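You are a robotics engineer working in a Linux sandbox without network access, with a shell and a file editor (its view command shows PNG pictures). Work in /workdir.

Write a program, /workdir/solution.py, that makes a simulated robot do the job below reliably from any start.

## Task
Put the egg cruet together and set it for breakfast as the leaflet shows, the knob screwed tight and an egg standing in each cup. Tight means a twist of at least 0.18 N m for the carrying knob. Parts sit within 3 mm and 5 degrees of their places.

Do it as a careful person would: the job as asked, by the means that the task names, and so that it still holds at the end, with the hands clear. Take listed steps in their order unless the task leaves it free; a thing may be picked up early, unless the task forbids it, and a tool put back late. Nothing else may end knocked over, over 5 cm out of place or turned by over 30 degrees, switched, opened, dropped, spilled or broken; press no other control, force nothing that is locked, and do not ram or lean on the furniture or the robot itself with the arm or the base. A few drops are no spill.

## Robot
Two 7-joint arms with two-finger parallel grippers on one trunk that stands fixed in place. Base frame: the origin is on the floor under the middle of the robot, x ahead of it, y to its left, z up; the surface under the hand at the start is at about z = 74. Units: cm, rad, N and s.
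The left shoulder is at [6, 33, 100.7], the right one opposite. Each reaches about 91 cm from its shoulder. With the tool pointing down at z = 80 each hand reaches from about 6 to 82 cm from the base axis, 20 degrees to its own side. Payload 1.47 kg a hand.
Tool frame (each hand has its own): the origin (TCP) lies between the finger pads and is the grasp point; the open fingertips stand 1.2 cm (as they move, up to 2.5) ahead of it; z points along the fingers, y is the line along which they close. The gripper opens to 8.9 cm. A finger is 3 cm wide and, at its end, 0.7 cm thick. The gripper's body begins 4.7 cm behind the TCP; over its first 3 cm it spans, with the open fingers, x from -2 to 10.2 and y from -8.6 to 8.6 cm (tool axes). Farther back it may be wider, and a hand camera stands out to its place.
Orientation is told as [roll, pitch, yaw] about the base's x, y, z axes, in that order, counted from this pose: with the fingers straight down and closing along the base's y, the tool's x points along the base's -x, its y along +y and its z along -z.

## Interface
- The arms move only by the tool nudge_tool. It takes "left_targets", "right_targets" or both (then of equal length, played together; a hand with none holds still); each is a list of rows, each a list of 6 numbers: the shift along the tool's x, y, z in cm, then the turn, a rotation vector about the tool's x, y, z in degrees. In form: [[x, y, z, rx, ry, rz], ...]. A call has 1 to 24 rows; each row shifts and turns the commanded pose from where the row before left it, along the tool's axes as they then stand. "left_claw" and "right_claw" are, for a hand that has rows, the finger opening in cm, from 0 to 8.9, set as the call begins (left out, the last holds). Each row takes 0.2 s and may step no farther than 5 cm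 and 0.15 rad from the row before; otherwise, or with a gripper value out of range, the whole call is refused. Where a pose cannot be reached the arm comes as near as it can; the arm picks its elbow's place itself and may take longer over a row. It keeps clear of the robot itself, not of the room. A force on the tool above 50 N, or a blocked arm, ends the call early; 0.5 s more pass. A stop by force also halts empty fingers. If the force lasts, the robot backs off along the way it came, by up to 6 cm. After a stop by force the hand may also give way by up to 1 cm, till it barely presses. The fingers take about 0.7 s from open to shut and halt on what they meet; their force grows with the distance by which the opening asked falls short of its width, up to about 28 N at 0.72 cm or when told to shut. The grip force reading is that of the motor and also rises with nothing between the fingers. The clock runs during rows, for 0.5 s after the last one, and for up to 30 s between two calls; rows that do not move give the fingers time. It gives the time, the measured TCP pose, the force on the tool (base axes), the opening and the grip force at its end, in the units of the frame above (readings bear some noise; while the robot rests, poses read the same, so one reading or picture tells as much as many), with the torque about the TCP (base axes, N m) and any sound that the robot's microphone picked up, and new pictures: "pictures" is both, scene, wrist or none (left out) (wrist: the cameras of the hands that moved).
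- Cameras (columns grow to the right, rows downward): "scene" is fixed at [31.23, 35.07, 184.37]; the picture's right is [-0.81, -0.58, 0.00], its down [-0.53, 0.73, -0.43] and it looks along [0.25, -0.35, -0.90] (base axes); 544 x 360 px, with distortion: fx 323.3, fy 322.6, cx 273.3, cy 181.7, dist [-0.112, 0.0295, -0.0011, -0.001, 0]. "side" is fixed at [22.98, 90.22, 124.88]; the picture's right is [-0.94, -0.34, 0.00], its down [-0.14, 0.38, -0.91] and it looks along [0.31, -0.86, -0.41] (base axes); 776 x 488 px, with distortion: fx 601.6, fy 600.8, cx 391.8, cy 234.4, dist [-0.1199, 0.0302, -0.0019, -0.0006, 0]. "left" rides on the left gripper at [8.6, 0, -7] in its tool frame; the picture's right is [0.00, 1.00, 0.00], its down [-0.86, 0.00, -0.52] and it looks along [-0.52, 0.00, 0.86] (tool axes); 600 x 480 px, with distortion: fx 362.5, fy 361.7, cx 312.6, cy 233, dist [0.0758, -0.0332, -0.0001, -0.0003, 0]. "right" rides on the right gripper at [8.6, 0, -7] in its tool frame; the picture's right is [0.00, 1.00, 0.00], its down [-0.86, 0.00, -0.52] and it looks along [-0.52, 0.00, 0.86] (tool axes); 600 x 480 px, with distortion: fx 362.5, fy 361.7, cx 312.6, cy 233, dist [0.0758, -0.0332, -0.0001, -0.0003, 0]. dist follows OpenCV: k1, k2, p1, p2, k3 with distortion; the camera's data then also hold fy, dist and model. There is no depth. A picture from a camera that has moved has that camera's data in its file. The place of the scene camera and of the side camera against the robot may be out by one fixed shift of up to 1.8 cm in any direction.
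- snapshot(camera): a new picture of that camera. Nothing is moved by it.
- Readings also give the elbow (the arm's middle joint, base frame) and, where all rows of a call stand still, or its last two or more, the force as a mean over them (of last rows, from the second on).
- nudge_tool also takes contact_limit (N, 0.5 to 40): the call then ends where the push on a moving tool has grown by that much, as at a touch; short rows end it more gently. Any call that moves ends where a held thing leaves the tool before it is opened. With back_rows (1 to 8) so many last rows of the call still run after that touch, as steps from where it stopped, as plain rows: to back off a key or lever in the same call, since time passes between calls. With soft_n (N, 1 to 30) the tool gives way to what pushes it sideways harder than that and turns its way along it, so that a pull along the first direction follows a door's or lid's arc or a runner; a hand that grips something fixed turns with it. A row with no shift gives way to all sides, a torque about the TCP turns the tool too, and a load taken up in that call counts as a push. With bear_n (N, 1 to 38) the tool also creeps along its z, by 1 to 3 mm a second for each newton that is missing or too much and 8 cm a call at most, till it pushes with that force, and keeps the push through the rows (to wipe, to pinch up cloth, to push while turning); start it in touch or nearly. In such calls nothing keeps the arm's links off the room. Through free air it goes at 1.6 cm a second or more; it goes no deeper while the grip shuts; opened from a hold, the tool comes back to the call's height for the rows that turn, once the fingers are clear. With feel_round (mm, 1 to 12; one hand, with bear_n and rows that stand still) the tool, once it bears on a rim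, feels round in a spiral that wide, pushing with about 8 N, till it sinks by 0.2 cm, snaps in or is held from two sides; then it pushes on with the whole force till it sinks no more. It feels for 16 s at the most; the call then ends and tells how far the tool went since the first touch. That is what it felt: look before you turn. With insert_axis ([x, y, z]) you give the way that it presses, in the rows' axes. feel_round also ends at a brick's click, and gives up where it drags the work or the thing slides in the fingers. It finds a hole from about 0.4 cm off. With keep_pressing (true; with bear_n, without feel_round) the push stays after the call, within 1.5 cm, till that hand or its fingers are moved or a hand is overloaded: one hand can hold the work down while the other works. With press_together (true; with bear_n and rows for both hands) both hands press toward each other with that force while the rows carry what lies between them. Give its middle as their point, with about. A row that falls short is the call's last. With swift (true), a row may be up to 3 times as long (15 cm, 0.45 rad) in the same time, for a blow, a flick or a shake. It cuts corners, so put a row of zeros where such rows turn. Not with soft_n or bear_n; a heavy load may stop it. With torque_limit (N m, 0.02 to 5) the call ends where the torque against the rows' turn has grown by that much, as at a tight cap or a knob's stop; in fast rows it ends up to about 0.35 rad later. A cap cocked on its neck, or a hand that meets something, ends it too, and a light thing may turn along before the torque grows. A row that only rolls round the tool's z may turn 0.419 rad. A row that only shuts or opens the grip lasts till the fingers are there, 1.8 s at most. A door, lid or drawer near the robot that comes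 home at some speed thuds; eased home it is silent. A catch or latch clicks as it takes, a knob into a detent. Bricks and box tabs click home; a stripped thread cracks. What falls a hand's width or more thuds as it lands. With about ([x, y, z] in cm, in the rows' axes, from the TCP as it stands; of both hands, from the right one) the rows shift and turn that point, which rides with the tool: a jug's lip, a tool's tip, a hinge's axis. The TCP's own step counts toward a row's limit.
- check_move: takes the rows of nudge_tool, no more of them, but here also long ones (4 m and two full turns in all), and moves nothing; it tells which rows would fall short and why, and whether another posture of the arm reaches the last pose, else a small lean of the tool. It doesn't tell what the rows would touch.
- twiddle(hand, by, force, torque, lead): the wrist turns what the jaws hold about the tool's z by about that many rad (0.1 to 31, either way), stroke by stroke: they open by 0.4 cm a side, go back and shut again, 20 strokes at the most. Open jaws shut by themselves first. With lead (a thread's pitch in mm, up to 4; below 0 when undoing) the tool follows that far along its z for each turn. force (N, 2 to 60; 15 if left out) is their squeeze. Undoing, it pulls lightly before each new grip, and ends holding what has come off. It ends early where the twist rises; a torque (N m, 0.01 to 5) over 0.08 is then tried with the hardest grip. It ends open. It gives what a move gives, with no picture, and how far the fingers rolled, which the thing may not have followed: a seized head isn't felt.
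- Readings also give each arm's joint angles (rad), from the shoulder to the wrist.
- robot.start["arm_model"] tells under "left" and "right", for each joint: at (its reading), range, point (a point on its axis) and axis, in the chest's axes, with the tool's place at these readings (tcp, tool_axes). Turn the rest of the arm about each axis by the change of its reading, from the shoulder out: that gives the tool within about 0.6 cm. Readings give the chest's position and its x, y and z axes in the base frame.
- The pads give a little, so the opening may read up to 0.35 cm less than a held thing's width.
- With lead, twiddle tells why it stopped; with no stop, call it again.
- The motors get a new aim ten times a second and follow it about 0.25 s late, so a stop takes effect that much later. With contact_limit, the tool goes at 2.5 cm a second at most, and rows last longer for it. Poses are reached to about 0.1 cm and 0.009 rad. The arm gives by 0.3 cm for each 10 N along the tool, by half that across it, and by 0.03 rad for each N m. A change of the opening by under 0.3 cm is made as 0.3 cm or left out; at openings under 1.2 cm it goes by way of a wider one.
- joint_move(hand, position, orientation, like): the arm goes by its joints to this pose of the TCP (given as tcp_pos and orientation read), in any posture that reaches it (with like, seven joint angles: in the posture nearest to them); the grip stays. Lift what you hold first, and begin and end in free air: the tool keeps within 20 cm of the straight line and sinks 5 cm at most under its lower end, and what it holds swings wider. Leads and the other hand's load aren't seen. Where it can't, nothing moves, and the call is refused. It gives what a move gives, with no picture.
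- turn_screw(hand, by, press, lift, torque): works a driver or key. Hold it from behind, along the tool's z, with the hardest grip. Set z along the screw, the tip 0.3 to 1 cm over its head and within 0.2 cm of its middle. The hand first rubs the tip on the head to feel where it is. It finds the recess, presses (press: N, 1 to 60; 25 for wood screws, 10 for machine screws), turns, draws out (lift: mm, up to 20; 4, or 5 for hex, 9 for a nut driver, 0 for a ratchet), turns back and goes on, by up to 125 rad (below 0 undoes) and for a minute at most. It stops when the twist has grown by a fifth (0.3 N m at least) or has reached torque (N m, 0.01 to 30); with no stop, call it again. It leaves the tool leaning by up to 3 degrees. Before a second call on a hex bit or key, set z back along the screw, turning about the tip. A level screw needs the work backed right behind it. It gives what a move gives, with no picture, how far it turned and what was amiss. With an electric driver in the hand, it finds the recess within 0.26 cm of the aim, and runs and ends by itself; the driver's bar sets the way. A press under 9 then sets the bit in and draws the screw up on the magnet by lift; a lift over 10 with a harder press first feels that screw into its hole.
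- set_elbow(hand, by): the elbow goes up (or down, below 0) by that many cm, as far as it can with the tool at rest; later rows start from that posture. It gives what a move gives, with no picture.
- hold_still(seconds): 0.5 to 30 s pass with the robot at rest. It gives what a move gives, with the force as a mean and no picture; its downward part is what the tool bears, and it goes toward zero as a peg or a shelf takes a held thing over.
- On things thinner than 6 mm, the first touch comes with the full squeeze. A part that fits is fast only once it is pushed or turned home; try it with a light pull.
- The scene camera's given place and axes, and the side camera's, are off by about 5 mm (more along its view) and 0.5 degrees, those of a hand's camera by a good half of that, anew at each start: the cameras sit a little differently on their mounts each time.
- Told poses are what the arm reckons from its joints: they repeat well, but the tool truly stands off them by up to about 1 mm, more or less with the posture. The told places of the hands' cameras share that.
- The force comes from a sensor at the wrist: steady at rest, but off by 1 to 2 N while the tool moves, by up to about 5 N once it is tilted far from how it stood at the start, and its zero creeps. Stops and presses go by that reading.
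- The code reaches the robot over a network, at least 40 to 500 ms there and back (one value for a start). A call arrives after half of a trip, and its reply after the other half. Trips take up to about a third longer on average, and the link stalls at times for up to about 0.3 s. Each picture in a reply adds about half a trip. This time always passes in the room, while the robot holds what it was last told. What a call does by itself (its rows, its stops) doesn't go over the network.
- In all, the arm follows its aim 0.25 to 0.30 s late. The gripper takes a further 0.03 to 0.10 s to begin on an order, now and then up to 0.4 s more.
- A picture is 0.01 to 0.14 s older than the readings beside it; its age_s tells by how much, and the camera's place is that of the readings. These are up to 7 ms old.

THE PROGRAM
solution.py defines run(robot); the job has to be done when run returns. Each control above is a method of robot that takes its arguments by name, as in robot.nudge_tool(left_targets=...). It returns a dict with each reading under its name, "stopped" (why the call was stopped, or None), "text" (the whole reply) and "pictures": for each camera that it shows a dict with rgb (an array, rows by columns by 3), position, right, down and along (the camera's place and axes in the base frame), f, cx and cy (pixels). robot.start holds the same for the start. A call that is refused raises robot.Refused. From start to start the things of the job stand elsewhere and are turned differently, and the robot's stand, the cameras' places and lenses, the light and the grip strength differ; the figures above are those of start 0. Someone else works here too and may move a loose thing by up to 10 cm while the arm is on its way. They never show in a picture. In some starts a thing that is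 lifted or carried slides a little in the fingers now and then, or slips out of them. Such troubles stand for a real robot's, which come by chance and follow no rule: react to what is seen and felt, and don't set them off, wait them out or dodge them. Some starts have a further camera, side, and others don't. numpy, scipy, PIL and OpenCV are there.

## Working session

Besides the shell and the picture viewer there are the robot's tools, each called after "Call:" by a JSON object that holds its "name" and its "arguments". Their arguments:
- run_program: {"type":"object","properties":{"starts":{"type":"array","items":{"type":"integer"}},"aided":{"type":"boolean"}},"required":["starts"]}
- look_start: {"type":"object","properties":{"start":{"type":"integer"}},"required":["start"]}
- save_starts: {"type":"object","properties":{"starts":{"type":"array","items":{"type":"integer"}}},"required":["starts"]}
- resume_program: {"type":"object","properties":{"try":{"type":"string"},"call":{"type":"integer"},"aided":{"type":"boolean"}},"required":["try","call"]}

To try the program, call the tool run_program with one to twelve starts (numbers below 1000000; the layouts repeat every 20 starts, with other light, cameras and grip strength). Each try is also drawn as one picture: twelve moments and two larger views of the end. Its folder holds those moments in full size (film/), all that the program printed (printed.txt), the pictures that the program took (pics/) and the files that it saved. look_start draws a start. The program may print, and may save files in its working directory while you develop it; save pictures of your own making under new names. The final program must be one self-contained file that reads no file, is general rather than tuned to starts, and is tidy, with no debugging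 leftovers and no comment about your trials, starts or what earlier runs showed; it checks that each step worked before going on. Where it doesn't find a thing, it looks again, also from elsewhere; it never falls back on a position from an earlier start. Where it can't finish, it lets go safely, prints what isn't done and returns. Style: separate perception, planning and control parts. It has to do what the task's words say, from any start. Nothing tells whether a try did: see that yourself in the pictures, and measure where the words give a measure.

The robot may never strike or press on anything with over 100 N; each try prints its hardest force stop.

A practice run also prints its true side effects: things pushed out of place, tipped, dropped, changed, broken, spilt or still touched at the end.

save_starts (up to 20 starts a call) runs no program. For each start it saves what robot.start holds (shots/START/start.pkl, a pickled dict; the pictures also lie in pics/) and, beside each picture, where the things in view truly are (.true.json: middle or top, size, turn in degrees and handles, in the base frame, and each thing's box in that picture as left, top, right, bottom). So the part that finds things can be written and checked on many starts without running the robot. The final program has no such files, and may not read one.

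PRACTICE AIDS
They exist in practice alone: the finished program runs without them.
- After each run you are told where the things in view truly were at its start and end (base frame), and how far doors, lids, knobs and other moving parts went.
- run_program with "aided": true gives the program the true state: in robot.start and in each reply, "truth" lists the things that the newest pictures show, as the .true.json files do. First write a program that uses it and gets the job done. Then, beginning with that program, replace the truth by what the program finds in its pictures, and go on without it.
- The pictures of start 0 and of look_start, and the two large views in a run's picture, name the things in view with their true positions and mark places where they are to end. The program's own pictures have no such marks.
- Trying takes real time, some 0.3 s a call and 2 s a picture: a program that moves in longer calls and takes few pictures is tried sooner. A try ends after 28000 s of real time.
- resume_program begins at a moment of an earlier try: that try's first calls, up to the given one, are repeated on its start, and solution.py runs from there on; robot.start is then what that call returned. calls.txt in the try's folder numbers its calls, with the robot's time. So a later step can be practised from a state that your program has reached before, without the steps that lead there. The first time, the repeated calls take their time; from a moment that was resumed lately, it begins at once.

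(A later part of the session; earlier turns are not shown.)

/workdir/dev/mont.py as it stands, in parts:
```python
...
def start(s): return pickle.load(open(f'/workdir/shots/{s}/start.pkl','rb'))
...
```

```bash
cd /workdir; cat src/46_transfers.py src/26_leaflet.py
```

```text
BACK_OFF, LEAST_PLAY, TRANSFER_COST = 6.0, 0.7, 5.0
SKIM, OVER_BAR = 0.5, 10.0  # how far a fallen spoon is raised to draw it along, and to have it clear of the cruet
RANDOM = np.random.default_rng(0)


@dataclass
class Reach:
    """How a hand stands at a place: the tool's pose, the arm's joints, and the way from there out into free air."""
    cost: float
    tool: np.ndarray
    joints: np.ndarray
    way: np.ndarray


@dataclass
class Transfer:
    """One move of a part by one hand; with no target, the part is only to be brought out into the open."""
    body: Kinematics
    grip: Grip
    source: Place
    pick: Reach
    target: Place = None
    put: Reach = None

    @property
    def strain(self):
        return self.grip.cost + self.pick.cost

    @property
    def cost(self):
        """Hard reaches count extra, so that two easy moves go before a hard one; a fetch has more moves to follow."""
        reaches = np.array([self.strain, self.put.cost if self.put else 2 * TRANSFER_COST])
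        return TRANSFER_COST + (reaches + 2 * np.maximum(reaches - 4, 0)).sum()


def tightness(gaps, floor):
    """A cost for a hand's gaps to other things and to the tops."""
    return 4 * ramp(-gaps, -1.2, -0.1) ** 2 + ramp(-floor, -0.35, -0.08)


class Planner:
    """Finds a string of transfers, with stops in between to change grip or hand, that brings a part to a goal."""

    def __init__(self, scene, bodies, part, grips=None):
        self.scene, self.bodies, self.part, self.model = scene, bodies, part, part.model
        cups = [cup for cup in scene.parts if part.model is EGG and cup.model is CUP and scene.seat_of(CUP, cup.pose)]
        self.flats = sum((CUP.solids.at(cup.pose) for cup in cups), scene.flats().widened(0.35))
        self.obstacles = scene.obstacles(part, *cups)
        self.grips = grips or GRIPS[part.model]
        self.known = {}

    def hand_gaps(self, tools, widths, ways, rise, least=0.1):
        """The hand's least gap to other things on its way in and out, and its gap to the tops."""
        spheres = place(tools, hand_centres(widths))
        closed = place(tools, hand_centres(widths - LEAST_PLAY))
        floor = np.minimum(self.flats.clearance(spheres, HAND_RADII), self.flats.clearance(closed, HAND_RADII))
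        gaps = np.where(floor > least - 0.02, 1.5, least)
        for back, up in ((0, 0), (0.25, 0), (0.6, 0), (1, 0), (0, 1.5), (0, 3), (0, 0.7 * rise), (0, rise)):
            rows = gaps > least
            shifted = spheres[rows] + (up * Z + back * ways[rows])[:, None]
            gaps[rows] = np.minimum(gaps[rows], self.obstacles.clearance(shifted, HAND_RADII, 1.5))
        return gaps, floor

    def snag_costs(self, tools):
        """A cost for putting the fingers just where they have failed before."""
        costs = np.zeros(len(tools))
        for snag in self.scene.snags:
            way = inverse(snag) @ tools
            near = np.linalg.norm(way[:, :3, 3], axis=1) < 0.8
            costs += 2.5 * (near & (way[:, 2, 2] > 0.98) & (way[:, 1, 1] ** 2 > 0.95))
        return costs

    def jam_costs(self, pose, tools, samples):
        """A cost for skewed grips on the bar that can't swing it square, since it would run into something."""
        squared = tools @ inverse(rough_grips(BAR, samples * [1, 1, 0, 1, 1, 1])[0])
        rim = lattice((-1.2, 1.2), span(6.4, 1.6), (0.5,))
        gaps = (self.scene.flats() + self.obstacles).clearance(place(np.vstack([squared, [pose]]), rim), 0 * rim[:, 0])
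        return 8 * ramp(min(gaps[-1], 0) - gaps[:-1], 0.05, 0.35)

    def arm_costs(self, body, tools, ways, rise):
        """Postures for the tool poses, with a cost that is infinite where the arm can't work there."""
        joints, fine = body.solve(tools, wall=self.scene.wall)
        costs, rival = body.awkwardness(joints), resting_arm(body.other, self.scene)
        solids = self.flats + self.obstacles + rival
        for ends in (tools, frame(origin=ways) @ tools, shift(z=rise) @ tools):
            postures, reached = body.solve(ends, joints)
            gaps = solids.clearance(body.spheres(body.links(postures)), ARM_SPHERES[:, 4])
            fine &= reached & (gaps > 1.0) & (np.abs(postures - joints).max(1) < 0.9)
            costs = np.maximum(costs, body.awkwardness(postures) + ramp(-gaps, -3, -1))
        fine &= rival.clearance(*Load(FULL_OPENING).spheres(shift(z=rise) @ tools)) > 2
        return joints, np.where(fine, costs, np.inf)

    def reaches(self, station):
        """The best reach at the station for each arm and grip that have one."""
        if station in self.known:
            return self.known[station]
        usable = [k for k, grip in enumerate(self.grips) if grip.exact or not station.name]
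        numbers = np.tile(usable, len(self.model.twins))
        tools = products(station.pose @ self.model.twins, [self.grips[k].tool for k in usable])
        tilts, slopes = angle(tools[:, :3, 2], -Z), np.abs(tools[:, 2, 1])
        keep = (tilts < 80) & (slopes < 0.62)
        numbers, tools, costs = numbers[keep], tools[keep], (0.6 * (tilts / 45) ** 2 + 3 * slopes)[keep]
        widths = np.array([self.grips[k].width + LEAST_PLAY for k in numbers])
        ways = -BACK_OFF * tools[:, :3, 2]
        gaps, floor = self.hand_gaps(tools, widths, ways, station.rise)
        costs += tightness(gaps, floor) + self.snag_costs(tools)
        best = self.known[station] = {}
        for body in self.bodies:
            rows = np.flatnonzero((gaps > 0.1) & body.may_reach(tools))
            joints, extras = self.arm_costs(body, tools[rows], ways[rows], station.rise) if len(rows) else ((), ())
            for row, posture, extra in zip(rows, joints, extras):
                key, cost = (body, numbers[row]), costs[row] + extra
                if cost < (best[key].cost if key in best else np.inf):
                    best[key] = Reach(cost, tools[row], posture, ways[row])
        return best

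    def opening(self, grip, reach, station):
        """The opening that leaves most room both to the part and to its neighbours."""
        plays = np.array([2.4, 1.8, 1.2, LEAST_PLAY])
        widths, tools = grip.width + grip.extra + plays, np.tile(reach.tool, (len(plays), 1, 1))
        gaps, _ = self.hand_gaps(tools, widths, np.tile(reach.way, (len(plays), 1)), station.rise)
        return widths[np.minimum(gaps, plays / 2).argmax()]

    def transfer(self, source, target):
        """The best single move between two stations, as a list that is empty if there is none."""
        picks = self.reaches(source)
        puts = self.reaches(target) if picks else {}
        options = [Transfer(key[0], self.grips[key[1]], source, picks[key], target, puts[key])
                   for key in picks if key in puts]
        return sorted(options, key=lambda option: option.cost)[:1]

    def rough_reaches(self, body, source, samples):
        """Costs and reaches for rough grips; the last number of each turns the way out from backward to upward.

        A hand that just fails to fit gets a high but finite cost, which tells a search where to go on.
        """
        tools, extras, costs = rough_grips(self.model, samples[:, :6])
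        tools = source.pose @ tools
        upward = unit(Z - tools[:, :3, 1] * tools[:, 2:3, 1])
        ways = BACK_OFF * unit(samples[:, 6:] * upward - (1 - samples[:, 6:]) * tools[:, :3, 2])
        rows = np.flatnonzero((angle(tools[:, :3, 2], -Z) < 65) & body.may_reach(tools) & (costs < 20))
        gaps, floor = self.hand_gaps(tools[rows], SHANKS[self.model][3] + extras[rows] + LEAST_PLAY, ways[rows],
                                     source.rise, -0.8)
        overlap = -np.minimum([gaps, floor], 0).sum(0)
        costs[rows] += tightness(gaps, floor) + self.snag_costs(tools[rows]) \
            + 20 * (np.minimum(gaps, floor) < 0.1) + 20 * overlap
        if self.model is BAR and len(rows):
            costs[rows] += self.jam_costs(source.pose, tools[rows], samples[rows, :6])
        rows = rows[costs[rows].argsort()[:400]]
        joints, strains = self.arm_costs(body, tools[rows], ways[rows], source.rise) if len(rows) else ((), ())
        options = [(Reach(costs[row] + strain, tools[row], posture, ways[row]), extras[row], samples[row])
                   for row, posture, strain in zip(rows, joints, strains) if np.isfinite(strain)]
        return sorted(options, key=lambda option: option[0].cost)

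    def fetch(self, source):
        """A move that gets a part out of a tight corner by a rough grip, as a list that is empty if there is none.

        The grip is found by a random search that closes in on the best ones.
        """
        _, first, last, width = SHANKS[self.model]
        limits = np.array([(first, last), (-180, 180), (-25, 25), (-180, 180), (-1.2, 1.2), (0.1, 1.2), (0, 1)])
        steps, options = np.array([0.5, 8, 6, 8, 0.4, 0.2, 0.3]), []
        for body in self.bodies:
            best = self.rough_reaches(body, source, RANDOM.uniform(*limits.T, (20000, 7)))[:30]
            for scale in (1, 1, 0.6, 0.6, 0.3) if best else ():
                samples = np.repeat([sample for *_, sample in best], 30, 0)
                samples = np.clip(samples + scale * steps * RANDOM.normal(size=samples.shape), *limits.T)
                best = sorted(best + self.rough_reaches(body, source, samples), key=lambda option: option[0].cost)[:30]
            options += [Transfer(body, Grip(inverse(source.pose) @ reach.tool, width, 0.0, False, extra), source, reach)
                        for reach, extra, _ in best[:1] if reach.cost < 20]
        return sorted(options, key=lambda option: option.cost)[:1]

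    def way_aside(self, tool, load):
        """The shortest level shift that brings a held part out from under what overhangs it, or else the best one."""
        def gap(aside):
            path = np.vstack([np.outer(np.linspace(0, 1, 25), aside) + SKIM * Z,
                              aside + np.outer(np.arange(SKIM, OVER_BAR, 0.4), Z)])
            return self.obstacles.clearance(*load.spheres(frame(origin=path) @ tool)).min()

        enough, best = min(self.obstacles.clearance(*load.spheres(tool[None]))[0] - 0.1, -0.3), 0 * X
        for length in (3, 6, 9):
            if gap(best) < enough:
                best = max([best, *length * turn(Z, np.arange(0, 360, 15))[:, :3, 0]], key=gap)
        return best

    def free_spots(self):
        """Level, roomy spots before the base: toward the left, in the middle and toward the right."""
        middle = self.scene.base[:3, 3]
        spots = middle + lattice(np.arange(-27, 9, 1.5), span(39, 1.5))
        spots[:, 2] = self.scene.ground(spots)
        ring = 4.5 * turn(Z, span(180, 45))[:, :3, 0]
        level = np.all([self.scene.ground(spots + way) == spots[:, 2] for way in ring], 0)
        spots = spots[level & (spots[:, 2] < middle[2] - 0.3)]
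        room = np.minimum(self.obstacles.distances(spots + 1.5 * Z).min(0), 9)
        return [spots[(room - 0.15 * np.linalg.norm(spots - (middle[0] - 15, y, middle[2]), axis=1)).argmax()]
                for y in (middle[1] + 14, middle[1] / 2, middle[1] - 14)]

    def stops(self, tilts=()):
        """Stations where the part can wait: standing ones, and lying ones at its usual tilt or at the given tilts."""
        spots = [shift(*spot) for spot in self.free_spots()]
        standing = [holder for holder in self.scene.holders
                    if holder.model is self.model and self.scene.vacant(holder, self.part)]
        if self.model is SPOON:
            spots = [shift(z=0.15) @ spot for spot in spots]
            standing = [replace(holder, pose=holder.pose @ turn(Z, spin))
                        for holder in standing for spin in (0, 45, 90, 135)]
        if self.model.stands:
            standing = [Place(self.model, spot) for spot in spots]
        lying = self.model.resting(tilts or (self.model.rests[self.model.turned],), 45)
        return standing, [Place(self.model, pose) for pose in products(spots, lying)]

    def plan(self, source, goal):
        """The cheapest string of transfers that is found, or an empty one; an unscrewed knob is first set aside."""
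        def total(string):
            return sum(step.cost for step in string) if string else np.inf

        best, (standing, lying) = self.transfer(source, goal), self.stops()
        if source.name == "knob":
            return [Transfer(step.body, step.grip, source, step.pick) for step in best]
        fair_cost = TRANSFER_COST + (5.0 if source.in_rack else 2.5)
        for stops in ([[stop] for stop in standing], [[stop] for stop in lying],
                      [[first, second] for first in lying + standing for second in standing]):
            if stops and total(best) > (len(stops[0]) + 1) * fair_cost:
                for waits in stops:
                    string = []
                    for leg in zip([source] + waits, waits + [goal]):
                        string = (step := self.transfer(*leg)) and string + step
                        if not string:
                            break
                    best = min(best, string, key=total)
        strain = best[0].strain if best else np.inf
        if not source.name and not source.in_rack and (not best or strain > 6 and not self.part.fetched):
            best = [step for step in self.fetch(source) if step.strain < strain - 3] or best
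        return best


def viewpoints(scene, body, joints, part, count=2):
    """Tool poses and postures from which a hand's camera has a part well in sight, and what they cost together.

    For a part that has shown badly they are picked partly by chance, so that it is seen from ever new sides.
    """
    leans = np.concatenate([np.eye(4)[None], products(turn(Z, np.arange(0, 360, 45)), turn(Y, (20, 40)))])
    spots = products(products(leans, FINGERS_DOWN @ turn(Z, np.arange(0, 360, 45))), shift(z=(-11, -15, -20)))
    tools, blockers = shift(*part.centre) @ spots, scene.obstacles(part)
    solids = scene.flats() + scene.obstacles() + resting_arm(body.other, scene)
    tools = tools[body.may_reach(tools) & (solids.clearance(*Load(FULL_OPENING).spheres(tools)) > 2.5)]
    if not len(tools):
        return [], np.inf
    postures, fine = body.solve(tools, wall=scene.wall)
    fine &= solids.clearance(body.spheres(body.links(postures)), ARM_SPHERES[:, 4]) > 2.5
    rays = place(tools, CAMERA[:3, 3]) - part.centre
    points = place(part.pose, part.model.hull[::len(part.model.hull) // 40])
    blockers = blockers[blockers.distances(part.centre)[:, 0] < 14]
    hidden = np.array([blockers.block(points, part.centre + ray).mean() for ray in rays])
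    costs = np.where(fine, 0.7 * body.awkwardness(postures) + 4 * hidden + np.abs(angle(rays, Z) - 42) / 25
                     + 0.15 * (np.linalg.norm(rays, axis=1) - 20), np.inf)
    costs += RANDOM.uniform(0, 2, len(costs)) * (part.quality < SURE)
    chosen, total = [], 0
    for _ in range(count):
        ranks = costs + 0.1 * np.abs(postures - joints).sum(1)
        best = ranks.argmin()
        if np.isfinite(costs[best]):
            chosen.append((tools[best], postures[best]))
        total, joints = total + costs[best], postures[best]
        costs += 4 * (1 - np.sin(np.radians(angle(rays * [1, 1, 0], rays[best] * [1, 1, 0])))) \
            + 3 * ramp(-angle(rays, rays[best]), -50, -20)
    return chosen, total


@dataclass(eq=False)
class Place:
    """A pose for a part, which goes down the last depth into a seat or a hole.

    The leaflet's places have names; on names the place that one is in, if that isn't the base itself.
    """
    model: Model
    pose: np.ndarray
    depth: float = 0.0
    name: str = ""
    on: str = ""

    @property
    def in_rack(self):
        return self.model is SPOON and self.depth > 0 and not self.name

    @property
    def rise(self):
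        """How high above it a part is free to be carried."""
        return max(self.depth + 2.5, 5.0)

    @property
    def slack(self):
        """How far above it a part may seem to come to rest and yet be in; the knob still has to be screwed down."""
        if not self.depth:
            return 1.0
        return (THREAD_LENGTH + self.depth) / 2 if self.model is KNOB else 0.55

    def keeps(self, short, retried):
        """Whether a part that stops so far short may be let go, since it may just have slid down in the fingers."""
        if self.model is SPOON:
            return short < 2.2
        return short < (1.3 if retried and self.model is not KNOB else self.slack)

    def at(self, pose):
        return replace(self, pose=pose @ self.pose)


SEAT_DEPTH, POT_DEPTH, SPOON_DEPTH, EGG_HEIGHT = 0.8, 0.8, 0.8, 1.95
THREAD_LENGTH, THREAD_PITCH = 0.6, 0.1
BAR_TOP = COLUMN.height + BAR.height
LEAFLET_STEPS = (
    [Place(COLUMN, shift(), STUD_HEIGHT, "column"),
     Place(BAR, shift(z=COLUMN.height), STUD_HEIGHT - COLUMN.height, "spoon bar"),
     Place(KNOB, shift(z=BAR_TOP), STUD_HEIGHT - BAR_TOP, "knob")]
    + [Place(CUP, shift(x, y, -SEAT_DEPTH), SEAT_DEPTH, f"cup {k + 1}") for k, (x, y) in enumerate(CUP_SEATS)]
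    + [Place(EGG, shift(x, y, EGG_HEIGHT - SEAT_DEPTH), CUP.height - EGG_HEIGHT, f"egg {k + 1}", f"cup {k + 1}")
       for k, (x, y) in enumerate(CUP_SEATS)]
    + [Place(POT, shift(0, y, -POT_DEPTH), POT_DEPTH, name) for name, y in POT_SEATS.items()]
    + [Place(SPOON, shift(0, y, -SPOON_DEPTH), BAR_TOP + SPOON_DEPTH, f"spoon {k + 1}", "spoon bar")
       for k, y in enumerate(SPOON_HOLES)])
TRAY_HOLDERS = ([Place(EGG, shift(x, y, TRAY_HEIGHT + 0.2), 0.7) for x, y in RINGS]
                + [Place(SPOON, RACK_ON_TRAY @ shift(y=y, z=-RACK_DEPTH), RACK_DEPTH) for y in RACK_HOLES])
```

```bash
cd /workdir; awk '{print $1":"int($2)":"substr($4,1,1) (NF>4?"["$5" "$6" "$7" "$8" "$9" "$10" "$11" "$12"]":"")}' runs/035_start146/calls.txt | sed -n '560,1200p' | tr '\n' ' ' | fold -w 220
```

```text
560:1202:j 561:1204:j 562:1205:n 563:1209:n 564:1211:n 565:1211:n 566:1215:n 567:1216:j 568:1217:j 569:1218:j 570:1219:n 571:1220:n 572:1226:n 573:1228:n 574:1229:n 575:1231:n 576:1233:j 577:1234:n 578:1235:n 579:1237:j 
580:1239:j 581:1241:j 582:1242:n 583:1245:j 584:1246:n 585:1248:j 586:1250:j 587:1252:j 588:1254:j 589:1254:n 590:1255:j 591:1256:n 592:1258:j 593:1260:j 594:1261:n 595:1264:j 596:1265:j 597:1267:j 598:1268:n 599:1272:n 
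600:1273:n 601:1274:n 602:1277:n 603:1279:j 604:1281:j 605:1283:j 606:1285:j 607:1286:n 608:1288:n 609:1291:n 610:1292:n 611:1295:n 612:1297:j 613:1299:j 614:1300:j 615:1302:n 616:1302:n 617:1304:j 618:1306:j 619:1307:n 
620:1309:j 621:1311:j 622:1313:j 623:1314:j 624:1315:n 625:1317:j 626:1319:j 627:1321:j 628:1323:j 629:1324:j 630:1324:n 631:1327:j 632:1328:n 633:1331:n 634:1333:n 635:1333:n 636:1337:n 637:1338:j 638:1339:j 639:1340:j 
640:1341:n 641:1343:n 642:1346:n 643:1347:n 644:1352:n 645:1353:n 646:1355:n 647:1356:j 648:1358:n 649:1358:n 650:1361:j 651:1363:j 652:1365:j 653:1365:n 654:1368:j 655:1369:n 656:1371:j 657:1373:j 658:1375:j 659:1376:n 
660:1378:j 661:1379:n 662:1383:n 663:1384:n 664:1385:n 665:1388:n 666:1389:j 667:1391:j 668:1391:j 669:1392:n 670:1394:n 671:1399:n 672:1403:n 673:1404:n 674:1405:n 675:1408:j 676:1410:j 677:1412:j 678:1413:n 679:1414:n 
680:1416:j 681:1418:j 682:1420:j 683:1421:j 684:1422:j 685:1423:n 686:1433:j 687:1433:n 688:1436:j 689:1438:j 690:1440:j 691:1441:n 692:1444:j 693:1446:j 694:1448:j 695:1450:j 696:1452:j 697:1453:n 698:1456:n 699:1458:n 
700:1458:n 701:1462:n 702:1463:j 703:1465:j 704:1467:j 705:1471:n 706:1472:j 707:1472:n 708:1474:n 709:1475:n 710:1478:n 711:1479:n 712:1482:n 713:1483:n 714:1487:n 715:1488:n 716:1491:n 717:1495:n 718:1496:n 719:1498:n 
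720:1500:j 721:1502:n 722:1503:n 723:1505:j 724:1507:j 725:1510:j 726:1510:n 727:1513:j 728:1515:j 729:1517:j 730:1518:j 731:1520:j 732:1522:n 733:1525:n 734:1526:n 735:1527:n 736:1531:n 737:1532:j 738:1532:n 739:1534:n 
740:1535:n 741:1537:n 742:1538:n 743:1541:n 744:1542:n 745:1545:n 746:1546:n 747:1550:n 748:1553:n 749:1554:n 750:1556:n 751:1558:j 752:1560:j 753:1562:j 754:1563:n 755:1564:n 756:1566:j 757:1568:j 758:1569:n 759:1572:j 
760:1573:n 761:1576:n 762:1578:n 763:1578:n 764:1582:n 765:1584:j 766:1585:j 767:1586:j 768:1587:n 769:1588:n 770:1594:n 771:1597:n 772:1598:n 773:1600:n 774:1602:j 775:1603:n 776:1604:n 777:1606:j 778:1608:j 779:1610:j 
780:1612:j 781:1613:n 782:1615:j 783:1617:j 784:1617:n 785:1620:j 786:1622:j 787:1624:j 788:1625:n 789:1628:j 790:1630:j 791:1632:j 792:1634:j 793:1636:n 794:1640:n 795:1641:n 796:1642:n 797:1645:n 798:1646:j 799:1648:j 
800:1648:n 801:1650:n 802:1655:n 803:1658:n 804:1660:n 805:1662:n 806:1664:j 807:1666:j 808:1667:n 809:1668:n 810:1670:j 811:1671:j 812:1673:j 813:1674:n 814:1676:j 815:1677:n 816:1679:j 817:1681:j 818:1683:j 819:1684:n 
820:1686:j 821:1687:n 822:1691:n 823:1692:n 824:1693:n 825:1696:n 826:1697:j 827:1698:j 828:1699:n 829:1701:j 830:1702:n 831:1703:n 832:1706:n 833:1707:n 834:1724:n 835:1725:n 836:1727:n 837:1729:j 838:1729:n 839:1731:n 
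840:1734:n 841:1735:n 842:1752:n 843:1753:n 844:1755:n 845:1756:j 846:1757:n 847:1758:n 848:1761:n 849:1763:n 850:1780:n 851:1781:n 852:1783:n 853:1784:j 854:1786:j 855:1787:n 856:1788:n 857:1789:n 858:1793:n 859:1795:n 
860:1796:n 861:1798:n 862:1800:n 863:1800:n 864:1802:j 865:1804:j 866:1805:n 867:1806:n 868:1808:j 869:1809:n 870:1810:j 871:1811:n 872:1813:j 873:1815:n 874:1816:j 875:1817:n 876:1820:j 877:1821:n 878:1823:j 879:1825:j 
880:1826:j 881:1827:n 882:1829:j 883:1831:j 884:1834:j 885:1836:j 886:1836:n 887:1839:j 888:1841:j 889:1843:j 890:1845:j 891:1846:n 892:1848:j 893:1849:j 894:1851:j 895:1852:n 896:1854:j 897:1857:j 898:1858:n 899:1860:j 
900:1862:n 901:1863:j 902:1864:n 903:1866:j 904:1866:n 905:1868:j 906:1868:n 907:1871:j 908:1872:n 909:1875:j 910:1877:j 911:1878:n 912:1880:j 913:1882:j 914:1884:j 915:1886:j 916:1887:n 917:1889:j 918:1891:j 919:1893:j 
920:1896:j 921:1896:n 922:1898:j 923:1900:j 924:1902:j 925:1902:n 926:1905:j 927:1906:j 928:1907:n 929:1909:j 930:1911:j 931:1913:j 932:1914:n 933:1917:j 934:1917:n 935:1919:j 936:1921:j 937:1923:j 938:1924:n 939:1930:j 
940:1932:j 941:1934:j 942:1936:j 943:1938:n 944:1942:n 945:1944:n 946:1945:n 947:1946:n 948:1951:n 949:1953:j 950:1955:j 951:1957:j 952:1957:n 953:1958:j 954:1959:n 955:1961:n 956:1962:n 957:1966:n 958:1969:n 959:1970:n 
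960:1972:n 961:1974:j 962:1976:j 963:1977:j 964:1979:n 965:1979:n 966:1982:j 967:1984:j 968:1986:j 969:1987:n 970:1989:j 971:1991:j 972:1993:j 973:1995:n 974:1998:n 975:2000:n 976:2000:n 977:2004:n 978:2006:j 979:2008:j 
980:2009:j 981:2011:j 982:2013:j 983:2013:n 984:2015:n 985:2020:n 986:2024:n 987:2025:n 988:2027:n 989:2028:j 990:2030:j 991:2032:j 992:2034:j 993:2035:j 994:2036:n 995:2037:n 996:2039:j 997:2041:j 998:2043:j 999:2044:n 
1000:2046:j 1001:2048:j 1002:2050:j 1003:2052:j 1004:2053:n 1005:2055:j 1006:2057:j 1007:2059:j 1008:2061:j 1009:2062:n 1010:2064:j 1011:2067:j 1012:2069:j 1013:2071:j 1014:2072:n 1015:2073:j 1016:2075:j 1017:2077:j 1018
:2077:n 1019:2080:j 1020:2082:j 1021:2084:j 1022:2086:j 1023:2086:n 1024:2089:j 1025:2091:j 1026:2093:j 1027:2095:j 1028:2096:n 1029:2098:j 1030:2100:j 1031:2102:j 1032:2104:j 1033:2105:n 1034:2107:j 1035:2108:j 1036:211
0:j 1037:2111:n 1038:2113:j 1039:2115:j 1040:2116:n 1041:2118:j 1042:2120:j 1043:2122:j 1044:2124:j 1045:2124:n 1046:2126:j 1047:2127:n 1048:2129:j 1049:2130:j 1050:2132:j 1051:2133:n 1052:2135:j 1053:2136:j 1054:2137:j 
1055:2138:n 1056:2139:j 1057:2141:j 1058:2142:n 1059:2144:n 1060:2145:j 1061:2146:n 1062:2148:j 1063:2149:n 1064:2150:j 1065:2151:n 1066:2153:j 1067:2154:n 1068:2155:j 1069:2155:n 1070:2157:j 1071:2158:n 1072:2160:j 1073
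:2163:j 1074:2163:n 1075:2166:j 1076:2168:j 1077:2170:j 1078:2172:j 1079:2173:n 1080:2175:j 1081:2177:j 1082:2179:j 1083:2181:j 1084:2182:n 1085:2184:j 1086:2185:j 1087:2187:j 1088:2188:n 1089:2190:j 1090:2192:j 1091:219
3:n 1092:2195:j 1093:2195:n 1094:2197:j 1095:2198:n 1096:2200:j 1097:2200:n 1098:2202:j 1099:2203:n 1100:2204:j 1101:2205:n 1102:2207:j 1103:2209:j 1104:2210:j 1105:2211:n 1106:2213:j 1107:2216:j 1108:2218:j 1109:2220:j 
1110:2221:n 1111:2223:j 1112:2225:j 1113:2227:j 1114:2229:j 1115:2230:n 1116:2232:j 1117:2233:j 1118:2235:j 1119:2236:n 1120:2239:j 1121:2240:n 1122:2242:j 1123:2244:j 1124:2245:n 1125:2248:j 1126:2250:j 1127:2251:j 1128
:2253:j 1129:2255:j 1130:2256:n 1131:2258:j 1132:2260:j 1133:2262:j 1134:2264:j 1135:2264:n 1136:2266:j 1137:2268:j 1138:2270:j 1139:2271:n 1140:2272:j 1141:2273:n 1142:2275:n 1143:2277:j 1144:2278:n 1145:2279:j 1146:228
0:n 1147:2282:j 1148:2284:n 1149:2286:j 1150:2286:n 1151:2288:j 1152:2289:n 1153:2290:j 1154:2291:n 1155:2293:j 1156:2295:j 1157:2296:n 1158:2298:j 1159:2301:j 1160:2303:j 1161:2305:j 1162:2306:n 1163:2308:j 1164:2310:j 
1165:2312:j 1166:2314:j 1167:2315:n 1168:2317:j 1169:2318:j 1170:2320:j 1171:2321:n 1172:2323:j 1173:2325:j 1174:2327:n 1175:2328:j 1176:2329:n 1177:2331:j 1178:2333:n 1179:2335:j 1180:2336:n 1181:2338:j 1182:2339:n 1183
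:2342:j 1184:2343:n 1185:2345:j 1186:2347:j 1187:2348:j 1188:2349:n 1189:2351:j 1190:2354:j 1191:2356:j 1192:2358:j 1193:2359:n 1194:2361:j 1195:2363:j 1196:2365:j 1197:2367:j 1198:2368:n 1199:2370:j 1200:2372:j 
```

```bash
cd /workdir; cat src/22_models.py src/24_hand.py
```

```text
PAINTS = ("tan", "brown", "yellow", "blue", "white", "dark", "plain")


def band(paint, radius, height, slope=0.0):
    """Spots of paint round a turned shape, as rows of point, normal and paint number."""
    radial = turn(Z, np.arange(0, 360, 30))[:, :3, 0]
    return np.column_stack([radius * radial + height * Z, unit(radial + slope * Z), np.full(12, PAINTS.index(paint))])


def patch(paint, points, normal):
    return np.column_stack([points, np.tile(normal, (len(points), 1)), np.full(len(points), PAINTS.index(paint))])


def disc(paint, radius, height, normal):
    return patch(paint, band(paint, radius, height)[::2, :3], normal)


@dataclass(eq=False)
class Model:
    """A kind of thing. Its z runs from foot to top; rests are the tilts at which it is likely to lie.

    A turned thing looks the same all round its z, a reversible one is the same upside down,
    and one that stands can be left on its foot on a flat top.
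    """
    name: str
    shapes: list
    spots: list
    solids: Solids
    height: float = 0.0
    rests: tuple = (0,)
    turned: bool = False
    reversible: bool = False
    stands: bool = True

    def edges(self, eyes):
        return [np.concatenate(parts, 1) for parts in zip(*(shape.edges(eyes) for shape in self.shapes))]

    def paint(self, eyes):
        """The spots of paint, their paint numbers and, for each eye, which of them face it."""
        spots = np.concatenate(self.spots)
        facing = (unit(eyes[:, None] - spots[:, :3]) * spots[:, 3:6]).sum(-1) > 0.35
        return spots[:, :3], spots[:, 6].astype(int), facing

    @cached_property
    def hull(self):
        """Points all over the surface."""
        return self.edges(100 * unit(lattice((-1, 0.1, 1), (-1, 0.1, 1), (-0.8, 0.1, 0.8))))[0].reshape(-1, 3)

    def centre(self, pose):
        return place(pose, self.height / 2 * Z)

    def lowest(self, pose):
        return place(pose, self.hull)[..., 2].min(-1)

    @cached_property
    def twins(self):
        """The changes of pose that leave it as it is."""
        spins = turn(Z, np.arange(0, 360, 15 if self.turned else 180))
        return products([np.eye(4), shift(z=self.height) @ turn(Y, 180)][:1 + self.reversible], spins)

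    @cached_property
    def tumbles(self):
        """Changes of pose that tip it over every way about its middle."""
        tips = products(turn(Z, np.arange(0, 360, 60 if self.turned else 180)),
                        turn(Y, (35, 70, 105, 145)[:3 if self.reversible else 4]))
        return shift(z=self.height / 2) @ tips @ shift(z=-self.height / 2)

    def aligned(self, pose, like):
        """The pose that means the same as the given one and is most like the other."""
        pose = max(pose @ self.twins, key=lambda twin: (twin[:3, :3] * like[:3, :3]).sum())
        return frame((swing(like[:3, 2], pose[:3, 2]) @ like)[:3, :3], pose[:3, 3]) if self.turned else pose

    def levelled(self, pose):
        """The same pose, for a turned thing with its y level."""
        heading = np.degrees(np.arctan2(pose[1, 2], pose[0, 2]))
        return shift(*pose[:3, 3]) @ turn(Z, heading) @ turn(Y, angle(pose[:3, 2], Z)) if self.turned else pose

    def deviation(self, pose, wanted):
        """How far it is from the wanted pose: in cm, and in degrees of lean and of turn in all."""
        pose = self.aligned(pose, wanted)
        return np.array([np.linalg.norm(self.centre(pose) - self.centre(wanted)), angle(pose[:3, 2], wanted[:3, 2]),
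                         np.degrees(np.linalg.norm(rotation_between(pose, wanted)))])

    def resting(self, tilts, step=15):
        """Poses on the plane z = 0 with the middle over the origin, at every heading that makes a difference."""
        poses = np.concatenate([
            turn(Z, np.arange(0, 1 if self.turned and tilt % 180 == 0 else 360, step))
            @ turn(Y, tilt) @ shift(z=-self.height / 2) for tilt in tilts])
        return shift(z=-self.lowest(poses)) @ poses


POT = Model("pot",
            [Lathe([(1.45, 0), (1.45, 4.52), (1.38, 4.55), (1.38, 5.25), (1.14, 5.6)],
                   rings=[(1.45, 0), (1.45, 4.53), (1.14, 5.6)])],
            [band("plain", 1.45, height) for height in (0.9, 2.2, 3.5)] + [disc("plain", 0.7, 5.6, Z)],
            cylinder(1.45, (0, 5.6)), 5.6, (0, 90), True)
COLUMN = Model("column",
               [Lathe([(1.2, 0), (1.2, 0.5), (1.08, 1.0), (1.08, 3.9), (1.2, 4.4), (1.2, 4.9)],
                      rings=[(1.2, 0), (1.2, 4.9), (0.8, 0), (0.8, 4.9)], step=0.25)],
               [band("tan", 1.1, height) for height in (0.6, 1.8, 3.1, 4.3)]
               + [disc("tan", 1.0, 0, -Z), disc("tan", 1.0, 4.9, Z)],
               cylinder(1.2, (0, 4.9)), 4.9, (0, 90), True, True)
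KNOB = Model("knob",
             [Lathe([(1.1, 0), (1.1, 0.37), (0.69, 0.82), (0.59, 3.1), (1.43, 3.6), (1.43, 5.0), (0.9, 5.6)],
                    rings=[(1.1, 0), (1.1, 0.37), (1.43, 3.6), (0.9, 5.6)], step=0.25)],
             [band("plain", 0.6, 2.0), band("plain", 1.4, 4.3), disc("plain", 0.5, 5.6, Z), disc("plain", 0.7, 0, -Z)],
             cylinder(1.1, (0, 0.7)) + cylinder(0.7, (0.7, 3.1)) + cylinder(1.43, (3.1, 5.6)), 5.6, (0, 85, 180), True)
CUP = Model("cup",
            [Lathe([(1.65, 0), (1.71, 0.76), (1.15, 1.22), (1.15, 1.57), (1.89, 2.3), (2.18, 2.9), (2.3, 3.6),
                    (2.42, 4.42)],
                   rings=[(1.65, 0), (1.71, 0.76), (1.86, 2.31), (2.08, 2.67), (2.28, 3.32), (2.29, 4.46)])],
            [band("blue", 1.71, 0.4), band("blue", 2.0, 2.5, -0.5), band("blue", 2.4, 3.9, -0.1),
             disc("white", 1.4, 4.3, Z), disc("white", 1.0, 0, -Z)],
            cylinder(1.71, (0, 2.1)) + cylinder(2.2, (2.1, 2.9)) + cylinder(2.45, (2.9, 4.4)), 4.4, (0, 79, 180), True)
EGG = Model("egg", [Ovoid(2.145, 0, 5.7, taper=0.1, count=60)],
            [band("tan", *ring) for ring in ((1.0, 0.3, -3), (1.9, 1.3, -0.5), (2.15, 2.6, 0), (1.8, 4.1, 0.5),
                                             (1.0, 5.3, 2))],
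            cylinder(1.55, (0, 5.7)) + cylinder(1.95, (0.7, 4.7)) + cylinder(2.15, (1.4, 3.8)), 5.7, (0, 88), True,
            stands=False)

SPOON_HOLES = (-3.2, 3.2, -5.8, 5.8)
BAR = Model("spoon bar",
            [Slab(0, 1, [(0, 0, 1.3, 7.1, 1.3)],
                  holes=[(0, 0, 0.57, 0.57, 0)] + [(0, y, 0.53, 0.53, 0.53) for y in SPOON_HOLES])],
            [patch("tan", lattice((-0.6, 0.6), (-4.5, -2, -1.2, 1.2, 2, 4.5), (z,)), normal)
             for z, normal in ((1, Z), (0, -Z))]
            + [patch("tan", lattice((1.3 * side,), span(5, 2), (0.5,)), side * X) for side in (-1, 1)],
            box((-1.3, 1.3), (-7.1, 7.1), (0, 1), 1.3), 1.0, (0, 35, 90), reversible=True)
SPOON_RADIUS = 0.34
SPOON = Model("spoon",
              [Lathe([(0.2, 0), (SPOON_RADIUS, 0.2), (SPOON_RADIUS, 7.25), (0.24, 8.65)], rings=[(0.2, 0)]),
               Ovoid(1.03, 8.65, 11.7, flatness=0.34, count=36)],
              [band("yellow", 0.1, height) for height in (3.5, 5.5, 7.5)]
              + [band("yellow", 0.2, 9.7), band("yellow", 0.2, 10.7), disc("yellow", 0.1, 11, Z)],
              cylinder(SPOON_RADIUS, (0, 8.65)) + box((-0.35, 0.35), (-1.03, 1.03), (8.65, 11.7), 0.35), 11.7, (90,),
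              stands=False)

CUP_SEATS = [(4.7, -3.6), (4.7, 3.6), (-4.7, -3.6), (-4.7, 3.6)]
POT_SEATS = {"salt pot": 9.0, "pepper pot": -9.0}
BASE_THICKNESS, POST_HEIGHT, STUD_HEIGHT = 1.7, 5.85, 6.9
BASE_SLAB = box((-7.8, 7.8), (-11.5, 11.5), (-BASE_THICKNESS, 0), 4.0)
POST = box((-0.5, 0.5), (-0.5, 0.5), (0, POST_HEIGHT)) + cylinder(0.3, (POST_HEIGHT, STUD_HEIGHT))
BASE = Model("base",
             [Slab(-0.6, 0, holes=[(x, y, 1.75, 1.75, 1.75) for x, y in CUP_SEATS]
                   + [(0, y, 1.5, 1.5, 1.5) for y in POT_SEATS.values()], step=0.35),
              Slab(-0.6, 0, holes=[(0, y, 0.485, 0.485, 0.485) for y in SPOON_HOLES], step=0.2)],
             [patch("white", lattice((-2.5, 2.5), (-7.5, -1.5, 1.5, 7.5)), Z)], BASE_SLAB + POST)

TABLE = Model("table", [Slab(-0.1, 0, [(0, 0, 40, 60, 0)], step=2.0)],
              [patch("white", lattice((-36, -25, 0), (-56, 56)), Z)], box((-40, 40), (-60, 60), (-10, 0)))
WALLS = box((-140, 60), (-80, -60), (-70, 200)) + box((40, 60), (-80, 160), (-70, 200)) \
    + box((-100, -77), (-80, 160), (-70, 200))
TRAY_HEIGHT = 0.9
TRAY = Model("tray", [Slab(0, TRAY_HEIGHT, [(0, 0, 12.6, 13.6, 1.5)], step=1.0)],
             [patch("dark", lattice((-11.8, 11.8), span(12, 4), (TRAY_HEIGHT,)), Z),
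              patch("dark", lattice(span(8, 4), (-12.8, 12.8), (TRAY_HEIGHT,)), Z)],
             box((-12.6, 12.6), (-13.6, 13.6), (0, TRAY_HEIGHT), 1.5))
RINGS = [(x, y) for x in (-0.3, -8.5) for y in (9.2, 1.0)]
RACK_HOLES, RACK_DEPTH, RACK_ON_TRAY = (6.75, 2.25, -2.25, -6.75), 3.1, shift(8.45, 3.9, 4.0)
RACK = Model("rack",
             [Slab(-0.1, 0, [(0, 0, 1.2, 8.25, 0)], step=0.5),
              Slab(-0.1, 0, holes=[(0, y, 0.39, 0.39, 0.39) for y in RACK_HOLES], step=0.15)],
             [patch("dark", lattice((0,), RACK_HOLES), Z)], box((-1.25, 1.25), (-8.3, 8.3), (-4.0, 0)))
TRAY_FITTINGS = sum((cylinder(2.0, (0, 1.8), x, y) for x, y in RINGS), RACK.solids.at(RACK_ON_TRAY))
LEAFLET_LEAN = turn(Y, -60)
LEAFLET = Model("leaflet", [Slab(-0.1, 0, [(14.85, 0, 14.85, 21, 0)], step=1.0)],
                [patch("white", lattice((0.5, 29), span(20, 4)), Z)], box((0, 29.7), (-21, 21), (-8, 0)))
TEA_BOX = Model("tea box",
                [Slab(0, 4.2, [(0, 0, 6.2, 9.5, 0)], step=1.0), Slab(5.3, 5.4, holes=[(0, 0, 4.7, 8.0, 0)], step=1.0)],
                [patch("brown", lattice((-5.4, 0), (-8.7, -4, 4, 8.7), (4.2,)), Z),
                 patch("brown", lattice((-6.2,), (-8.7, -5, 5, 8.7), (1,)), -X),
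                 patch("plain", lattice((-7.2,), span(9, 3)), Z)],
                box((-6.2, 6.2), (-9.5, 9.5), (0, 5.4)))


CAMERA = frame(np.column_stack([Y, unit([-0.8551, 0, -0.5185]), unit([-0.5185, 0, 0.8551])]), (8.6, 0, -7))
FULL_OPENING = 8.9
WRIST_BEHIND, WRIST_ASIDE, ARM_LENGTH = 24.65, 7.6, 64.9


def fingertip(width):
    """How far the fingertips stand ahead of the tool's origin; they swing on links."""
    return np.sqrt(5.5 ** 2 - (np.asarray(width) / 2 - 0.9) ** 2) - 3.0


# Spheres (x, y, z, radius) round the hand. A finger's are counted from the middle of its pad's tip.
FINGER_SPHERES = np.array([(x, 0.35, z, 0.37) for x in span(1.2, 0.6) for z in (-0.36, -0.85)]
                          + [(x, y, -0.1, 0.1) for x in (-1.4, 1.4) for y in (0.1, 0.6)]
                          + [(x, 0.65, z, 0.67) for x in span(0.9, 0.9) for z in (-1.6, -2.5, -3.4, -4.3)]
                          + [(0, y, z, 1.5) for y, z in ((0.8, -5.3), (1.9, -6.1), (3.0, -6.9), (4.0, -7.7))])
PALM_SPHERES = np.array([(0, y, -7.1, 2.6) for y in span(3.1, 1.55)]
                        + [(0, -2, -10, 3.7), (0, 2, -10, 3.7), (0, -0.8, -13.5, 4.4), (0, 0.8, -13.5, 4.4),
                           (0, 0, -17, 5), (0, 0, -21, 5), (0, -5.4, -16.7, 1.8), (-4.4, 0, -9.4, 2.2),
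                           (-4.4, 0, -11.2, 2.2), (9.3, 0, -8.5, 2.6), (7, 0, -10.3, 1.3), (5, 0, -11.6, 1.3)])
HAND_RADII = np.concatenate([FINGER_SPHERES[:, 3], FINGER_SPHERES[:, 3], PALM_SPHERES[:, 3]])
# Spheres (link, x, outward, z, radius) round the arm, from its shoulder, with all joints at zero.
ARM_SPHERES = np.array([(1, 0, 0, 12, 5), (2, 0, 0, 20, 5), (2, 4, 0, 28, 5.5), (3, 5.25, 6.3, 29.3, 4.7),
                        (3, 1, 6.3, 37, 4.7), (3, -2.5, 1, 42, 4.7), (4, -2.5, 0, 49, 4.5), (4, -2.5, 6, 56, 3.8),
                        (4, -2.5, 6, 63.55, 4.2), (5, -2.5, 0, 63.55, 4.5), (5, -10.1, 0, 62, 4.8)])


def hand_centres(widths):
    """The centres of the hand's spheres in the tool's frame, for one opening or many."""
    widths = np.asarray(widths, float)
    tips = np.multiply.outer(widths / 2, Y) + np.multiply.outer(fingertip(widths), Z)
    finger = FINGER_SPHERES[:, :3] + tips[..., None, :]
    palm = np.broadcast_to(PALM_SPHERES[:, :3], widths.shape + (len(PALM_SPHERES), 3))
    return np.concatenate([finger, finger * [1, -1, 1], palm], -2)


def finger_solids(width):
    """The fingers as they stand in their own camera's sight."""
    tip, pad = fingertip(width), width / 2
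    finger = box((-1.7, 1.7), (pad - 0.1, pad + 1.45), (tip - 5, tip + 0.15)) \
        + box((-1.6, 1.6), (pad - 0.4, pad + 5.5), (tip - 9, tip - 3.8))
    return finger + finger.at(turn(Z, 180))
```

```bash
cd /workdir; cat dev/build.py; ls dev | tr '\n' ' '; cat dev/hook.py 2>/dev/null | head -120; cat dev/lg
```

```text
import glob,sys
src=''.join(open(f).read() for f in sorted(glob.glob('/workdir/src/*.py')))
if sys.argv[1:]==['final']:
    src=''.join(l for l in src.splitlines(True) if not l.rstrip().endswith('#DBG'))
    open('/workdir/solution.py','w').write(src.rstrip()+'\n')
else:
    src+=open('/workdir/dev/hook.py').read()
    for f in sys.argv[1:]: src+=open(f).read()
    src+='\nrun = hooked(run)\n'
    open('/workdir/solution.py','w').write(src)
compile(open('/workdir/solution.py').read(),'solution.py','exec')
build.py cap.py chk.py e2.py e3.py e30.py e31.py e32.py e33.py e4.py e40.py e41.py e42.py e43.py e44.py e45.py e46.py e47.py e48.py e49.py e50.py e51.py e52.py e53.py e54.py e55.py e56.py e57.py e58.py e59.py e60.py ed.py endv.py fitlib.py geo.py hook.py lg lib.py mont.py only_survey.py sm.py surv.py t1.py t10.py t11.py t12.py t13.py t14.py t15.py t16.py t17.py t18.py t19.py t2.py t20.py t21.py t22.py t23.py t24.py t25.py t26.py t27.py t28.py t29.py t3.py t30.py t31.py t32.py t33.py t34.py t35.py t36.py t37.py t38.py t39.py t4.py t40.py t41.py t42.py t5.py t6.py t60.py t61.py t62.py t63.py t64.py t65.py t66.py t7.py t70.py t71.py t72.py t73.py t74.py t75.py t76.py t77.py t78.py t79.py t8.py t80.py t81.py t82.py t83.py t84.py t85.py t86.py t87.py t88.py t89.py t9.py t90.py t91.py t92.py vd.py x1.py x2.py xlib.py # ---- development hook (never in the final file) ----
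import os, pickle, time, sys
np.set_printoptions(suppress=True, linewidth=200, precision=2)
_LOG = None; _TRUTH = []; _CLOCK = [0]; _N = [0]; _PICS = [0]
def dbg(*a):
    s = ' '.join('%.2f' % x if isinstance(x, (float, np.floating)) else str(x) for x in a)
    if _LOG: print('[%d %.0f %.0f]' % (_N[0], _CLOCK[0], time.process_time()), s, file=_LOG, flush=True)
    elif VERBOSE: print(s)
VERBOSE = True
def show(model, pose):
    return '%s t%.0f h%.0f' % (model.centre(pose).round(2), angle(pose[:3, 2], Z), np.degrees(np.arctan2(pose[1, 2], pose[0, 2])))
_NAMES = {'column': 'wooden column', 'cup': 'egg cup', 'egg': 'boiled egg', 'spoon': 'egg spoon'}
def err(model, pose):
    c = [t for t in _TRUTH if t['name'].endswith(model.name)]
    if not c: return ''
    t = min(c, key=lambda t: np.linalg.norm(t['centre'] - model.centre(pose)))
    return 'ERR %s truth tilt %s' % ((model.centre(pose) - t['centre']).round(2), t['tilt'])
_D = [0]
def dump(name, views, scene, part=None, pose=None, base=None):
    if not _LOG: return
    sol = lambda s: (s.poses, s.halves, s.roundings)
    out = [dict(pic=v._pic, pose=v.pose, told=v.told, hand=sol(v.hand)) for v in views]
    pickle.dump(dict(views=out, base=scene.base, table=scene.table, trays=scene.trays, furn=sol(scene.furniture), parts=[(p.model.name, p.pose) for p in scene.parts if p is not part],
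                     part=part and (part.model.name, part.pose), pose=pose, basefit=base, truth=list(_TRUTH)), open('d%03d_%s.pkl' % (_N[0], name), 'wb'))
def desc(t):
    if not t.put: return '%s:%.1f(t%.0f>0)@t999 fetch'%('L' if t.body.side>0 else 'R',t.pick.cost,angle(t.pick.tool[:3,2],-Z))
    return '%s:%.1f+%.1f+%.1f(t%.0f>%.0f)%s'%('L' if t.body.side>0 else 'R',t.grip.cost,t.pick.cost,t.put.cost,angle(t.pick.tool[:3,2],-Z),angle(t.put.tool[:3,2],-Z),'' if t.target.name else '@t%.0f'%angle(t.target.pose[:3,2],Z))
_view_init = View.__init__
def _vi(self, picture, *a, **k):
    _view_init(self, picture, *a, **k); self._pic = picture
View.__init__ = _vi
class Spy:
    def __init__(s, robot): s.r = robot; s.start = robot.start; s.Refused = robot.Refused; s.last = robot.start
    def __getattr__(s, name):
        def f(**k):
            _N[0] += 1
            try: r = getattr(s.r, name)(**k)
            except s.Refused as e: dbg('REFUSED', name, e, np.round(k.get('position', 0), 1), np.round(k.get('like', 0), 2), 'from', np.round(s.last.get(k.get('hand', 'left') + '_joint angles'), 2)); raise
            _CLOCK[0] = r.get('clock', _CLOCK[0]); s.last = r
            if r.get('truth') is not None and r.get('pictures'): _TRUTH[:] = r['truth']
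            extra = [l for l in r.get('text', '').split('\n') if l and not l.startswith(('clock', 'left_', 'right_', 'chest', 'truth', 'left joints', 'right joints'))]
            if r.get('stopped') or any('sound' in e or 'hear' in e for e in extra) or name == 'twiddle' or k.get('feel_round'): dbg('   >>', name, str(r.get('stopped')).split('; the comm')[0].replace('the force on the tool changed by as much as was asked', 'touch'), '|', ' | '.join(e for e in extra if not e.startswith('stopped'))[:200])
            return r
        return f
def hooked(main):
    def run(robot):
        global _LOG
        _LOG = open('log.txt', 'w')
        try:
            import re; from json import load as _l; from glob import glob as _g
            s = int(re.search(r'start(\d+)', os.getcwd()).group(1)) % 20
            _TRUTH[:] = [t for f in _g(f'/workdir/shots/{s}/pics/*.true.json') for t in _l(open(f))['things']]
        except Exception as e: dbg('no truth', e)
        number = int(re.search(r'start(\d+)', os.getcwd()).group(1))
        if 500 <= number < 600:
            globals()['MOST_SETBACKS'] = 30
            _deliver = Handler.deliver; drops = []; rng = np.random.default_rng(number)
            def deliver(self, arm, grip, target, reach):
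                if target.model is SPOON and target.name and len(drops) < 6 and (target.name not in drops or rng.random() < 0.4):
                    drops.append(target.name)
                    f = rng.choice([0, rng.uniform(0.1, 1), rng.uniform(0.5, 1), 1])
                    way = f * (shift(z=target.rise) @ reach.tool - arm.pose)[:3, 3]; way[:2] += rng.normal(size=2)
                    way[2] = (shift(z=target.rise) @ reach.tool - arm.pose)[2, 3] if f else 0
                    self.arms.try_travel(arm, shift(*way) @ arm.pose @ turn(X, rng.normal() * 4), arm.joints)
                    hold, arm.hold = arm.hold, None
                    hold.part.pose = arm.pose @ hold.pose; arm.set_opening(2.0)
                    dbg('TEST DROP', f, arm.pose[:3, 3])
                    raise Slip(hold.part)
                _deliver(self, arm, grip, target, reach)
            Handler.deliver = deliver
        try: main(Spy(robot))
        except Exception:
            import traceback; dbg(traceback.format_exc()); print('CRASH', traceback.format_exc()[-300:])
        import resource; dbg("end", "maxrss MB", resource.getrusage(resource.RUSAGE_SELF).ru_maxrss // 1024)
    return run
#!/bin/bash
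# lg RUN_start FROM TO [pattern]
f=$(ls -d /workdir/runs/$1 | head -1)/log.txt
awk -v a=$2 -v b=$3 '{n=substr($1,2)+0; if (n>=a && n<=b) print}' $f | grep -E "${4:-.}" | grep -v "] found\|] confirm\|] base \|touch | *$" | sed -e 's/nudge_tool stopped in row//; s/(left hand)//; s/(right hand)//; s/it sank and bears again, or is held from two sides/sank/; s/tool went since the first touch//; s/truth tilt/tt/; s/  */ /g; s/\[ /[/g; s/ \]/]/g; s/^\[\([0-9]*\) [0-9]* [0-9]*\]/\1/' | cut -c1-${W:-190}
```

```bash
cd /workdir; cat > dev/probe.py <<'E'
def run(robot):
    for k, v in robot.start.items():
        if k.startswith('right_') and 'joint' not in k or k in ('stopped', 'clock'):
            print(k, v)
    for cam in ('right', 'scene', 'side'):
        try:
            r = robot.snapshot(camera=cam)
        except Exception as e:
            print(cam, e); continue
        for t in r.get('truth') or []:
            if 'spoon' in t['name']:
                print(cam, {k: v for k, v in t.items() if k not in ('box', 'handles')})
E
cp dev/probe.py solution.py
```

```text
(no output)
```

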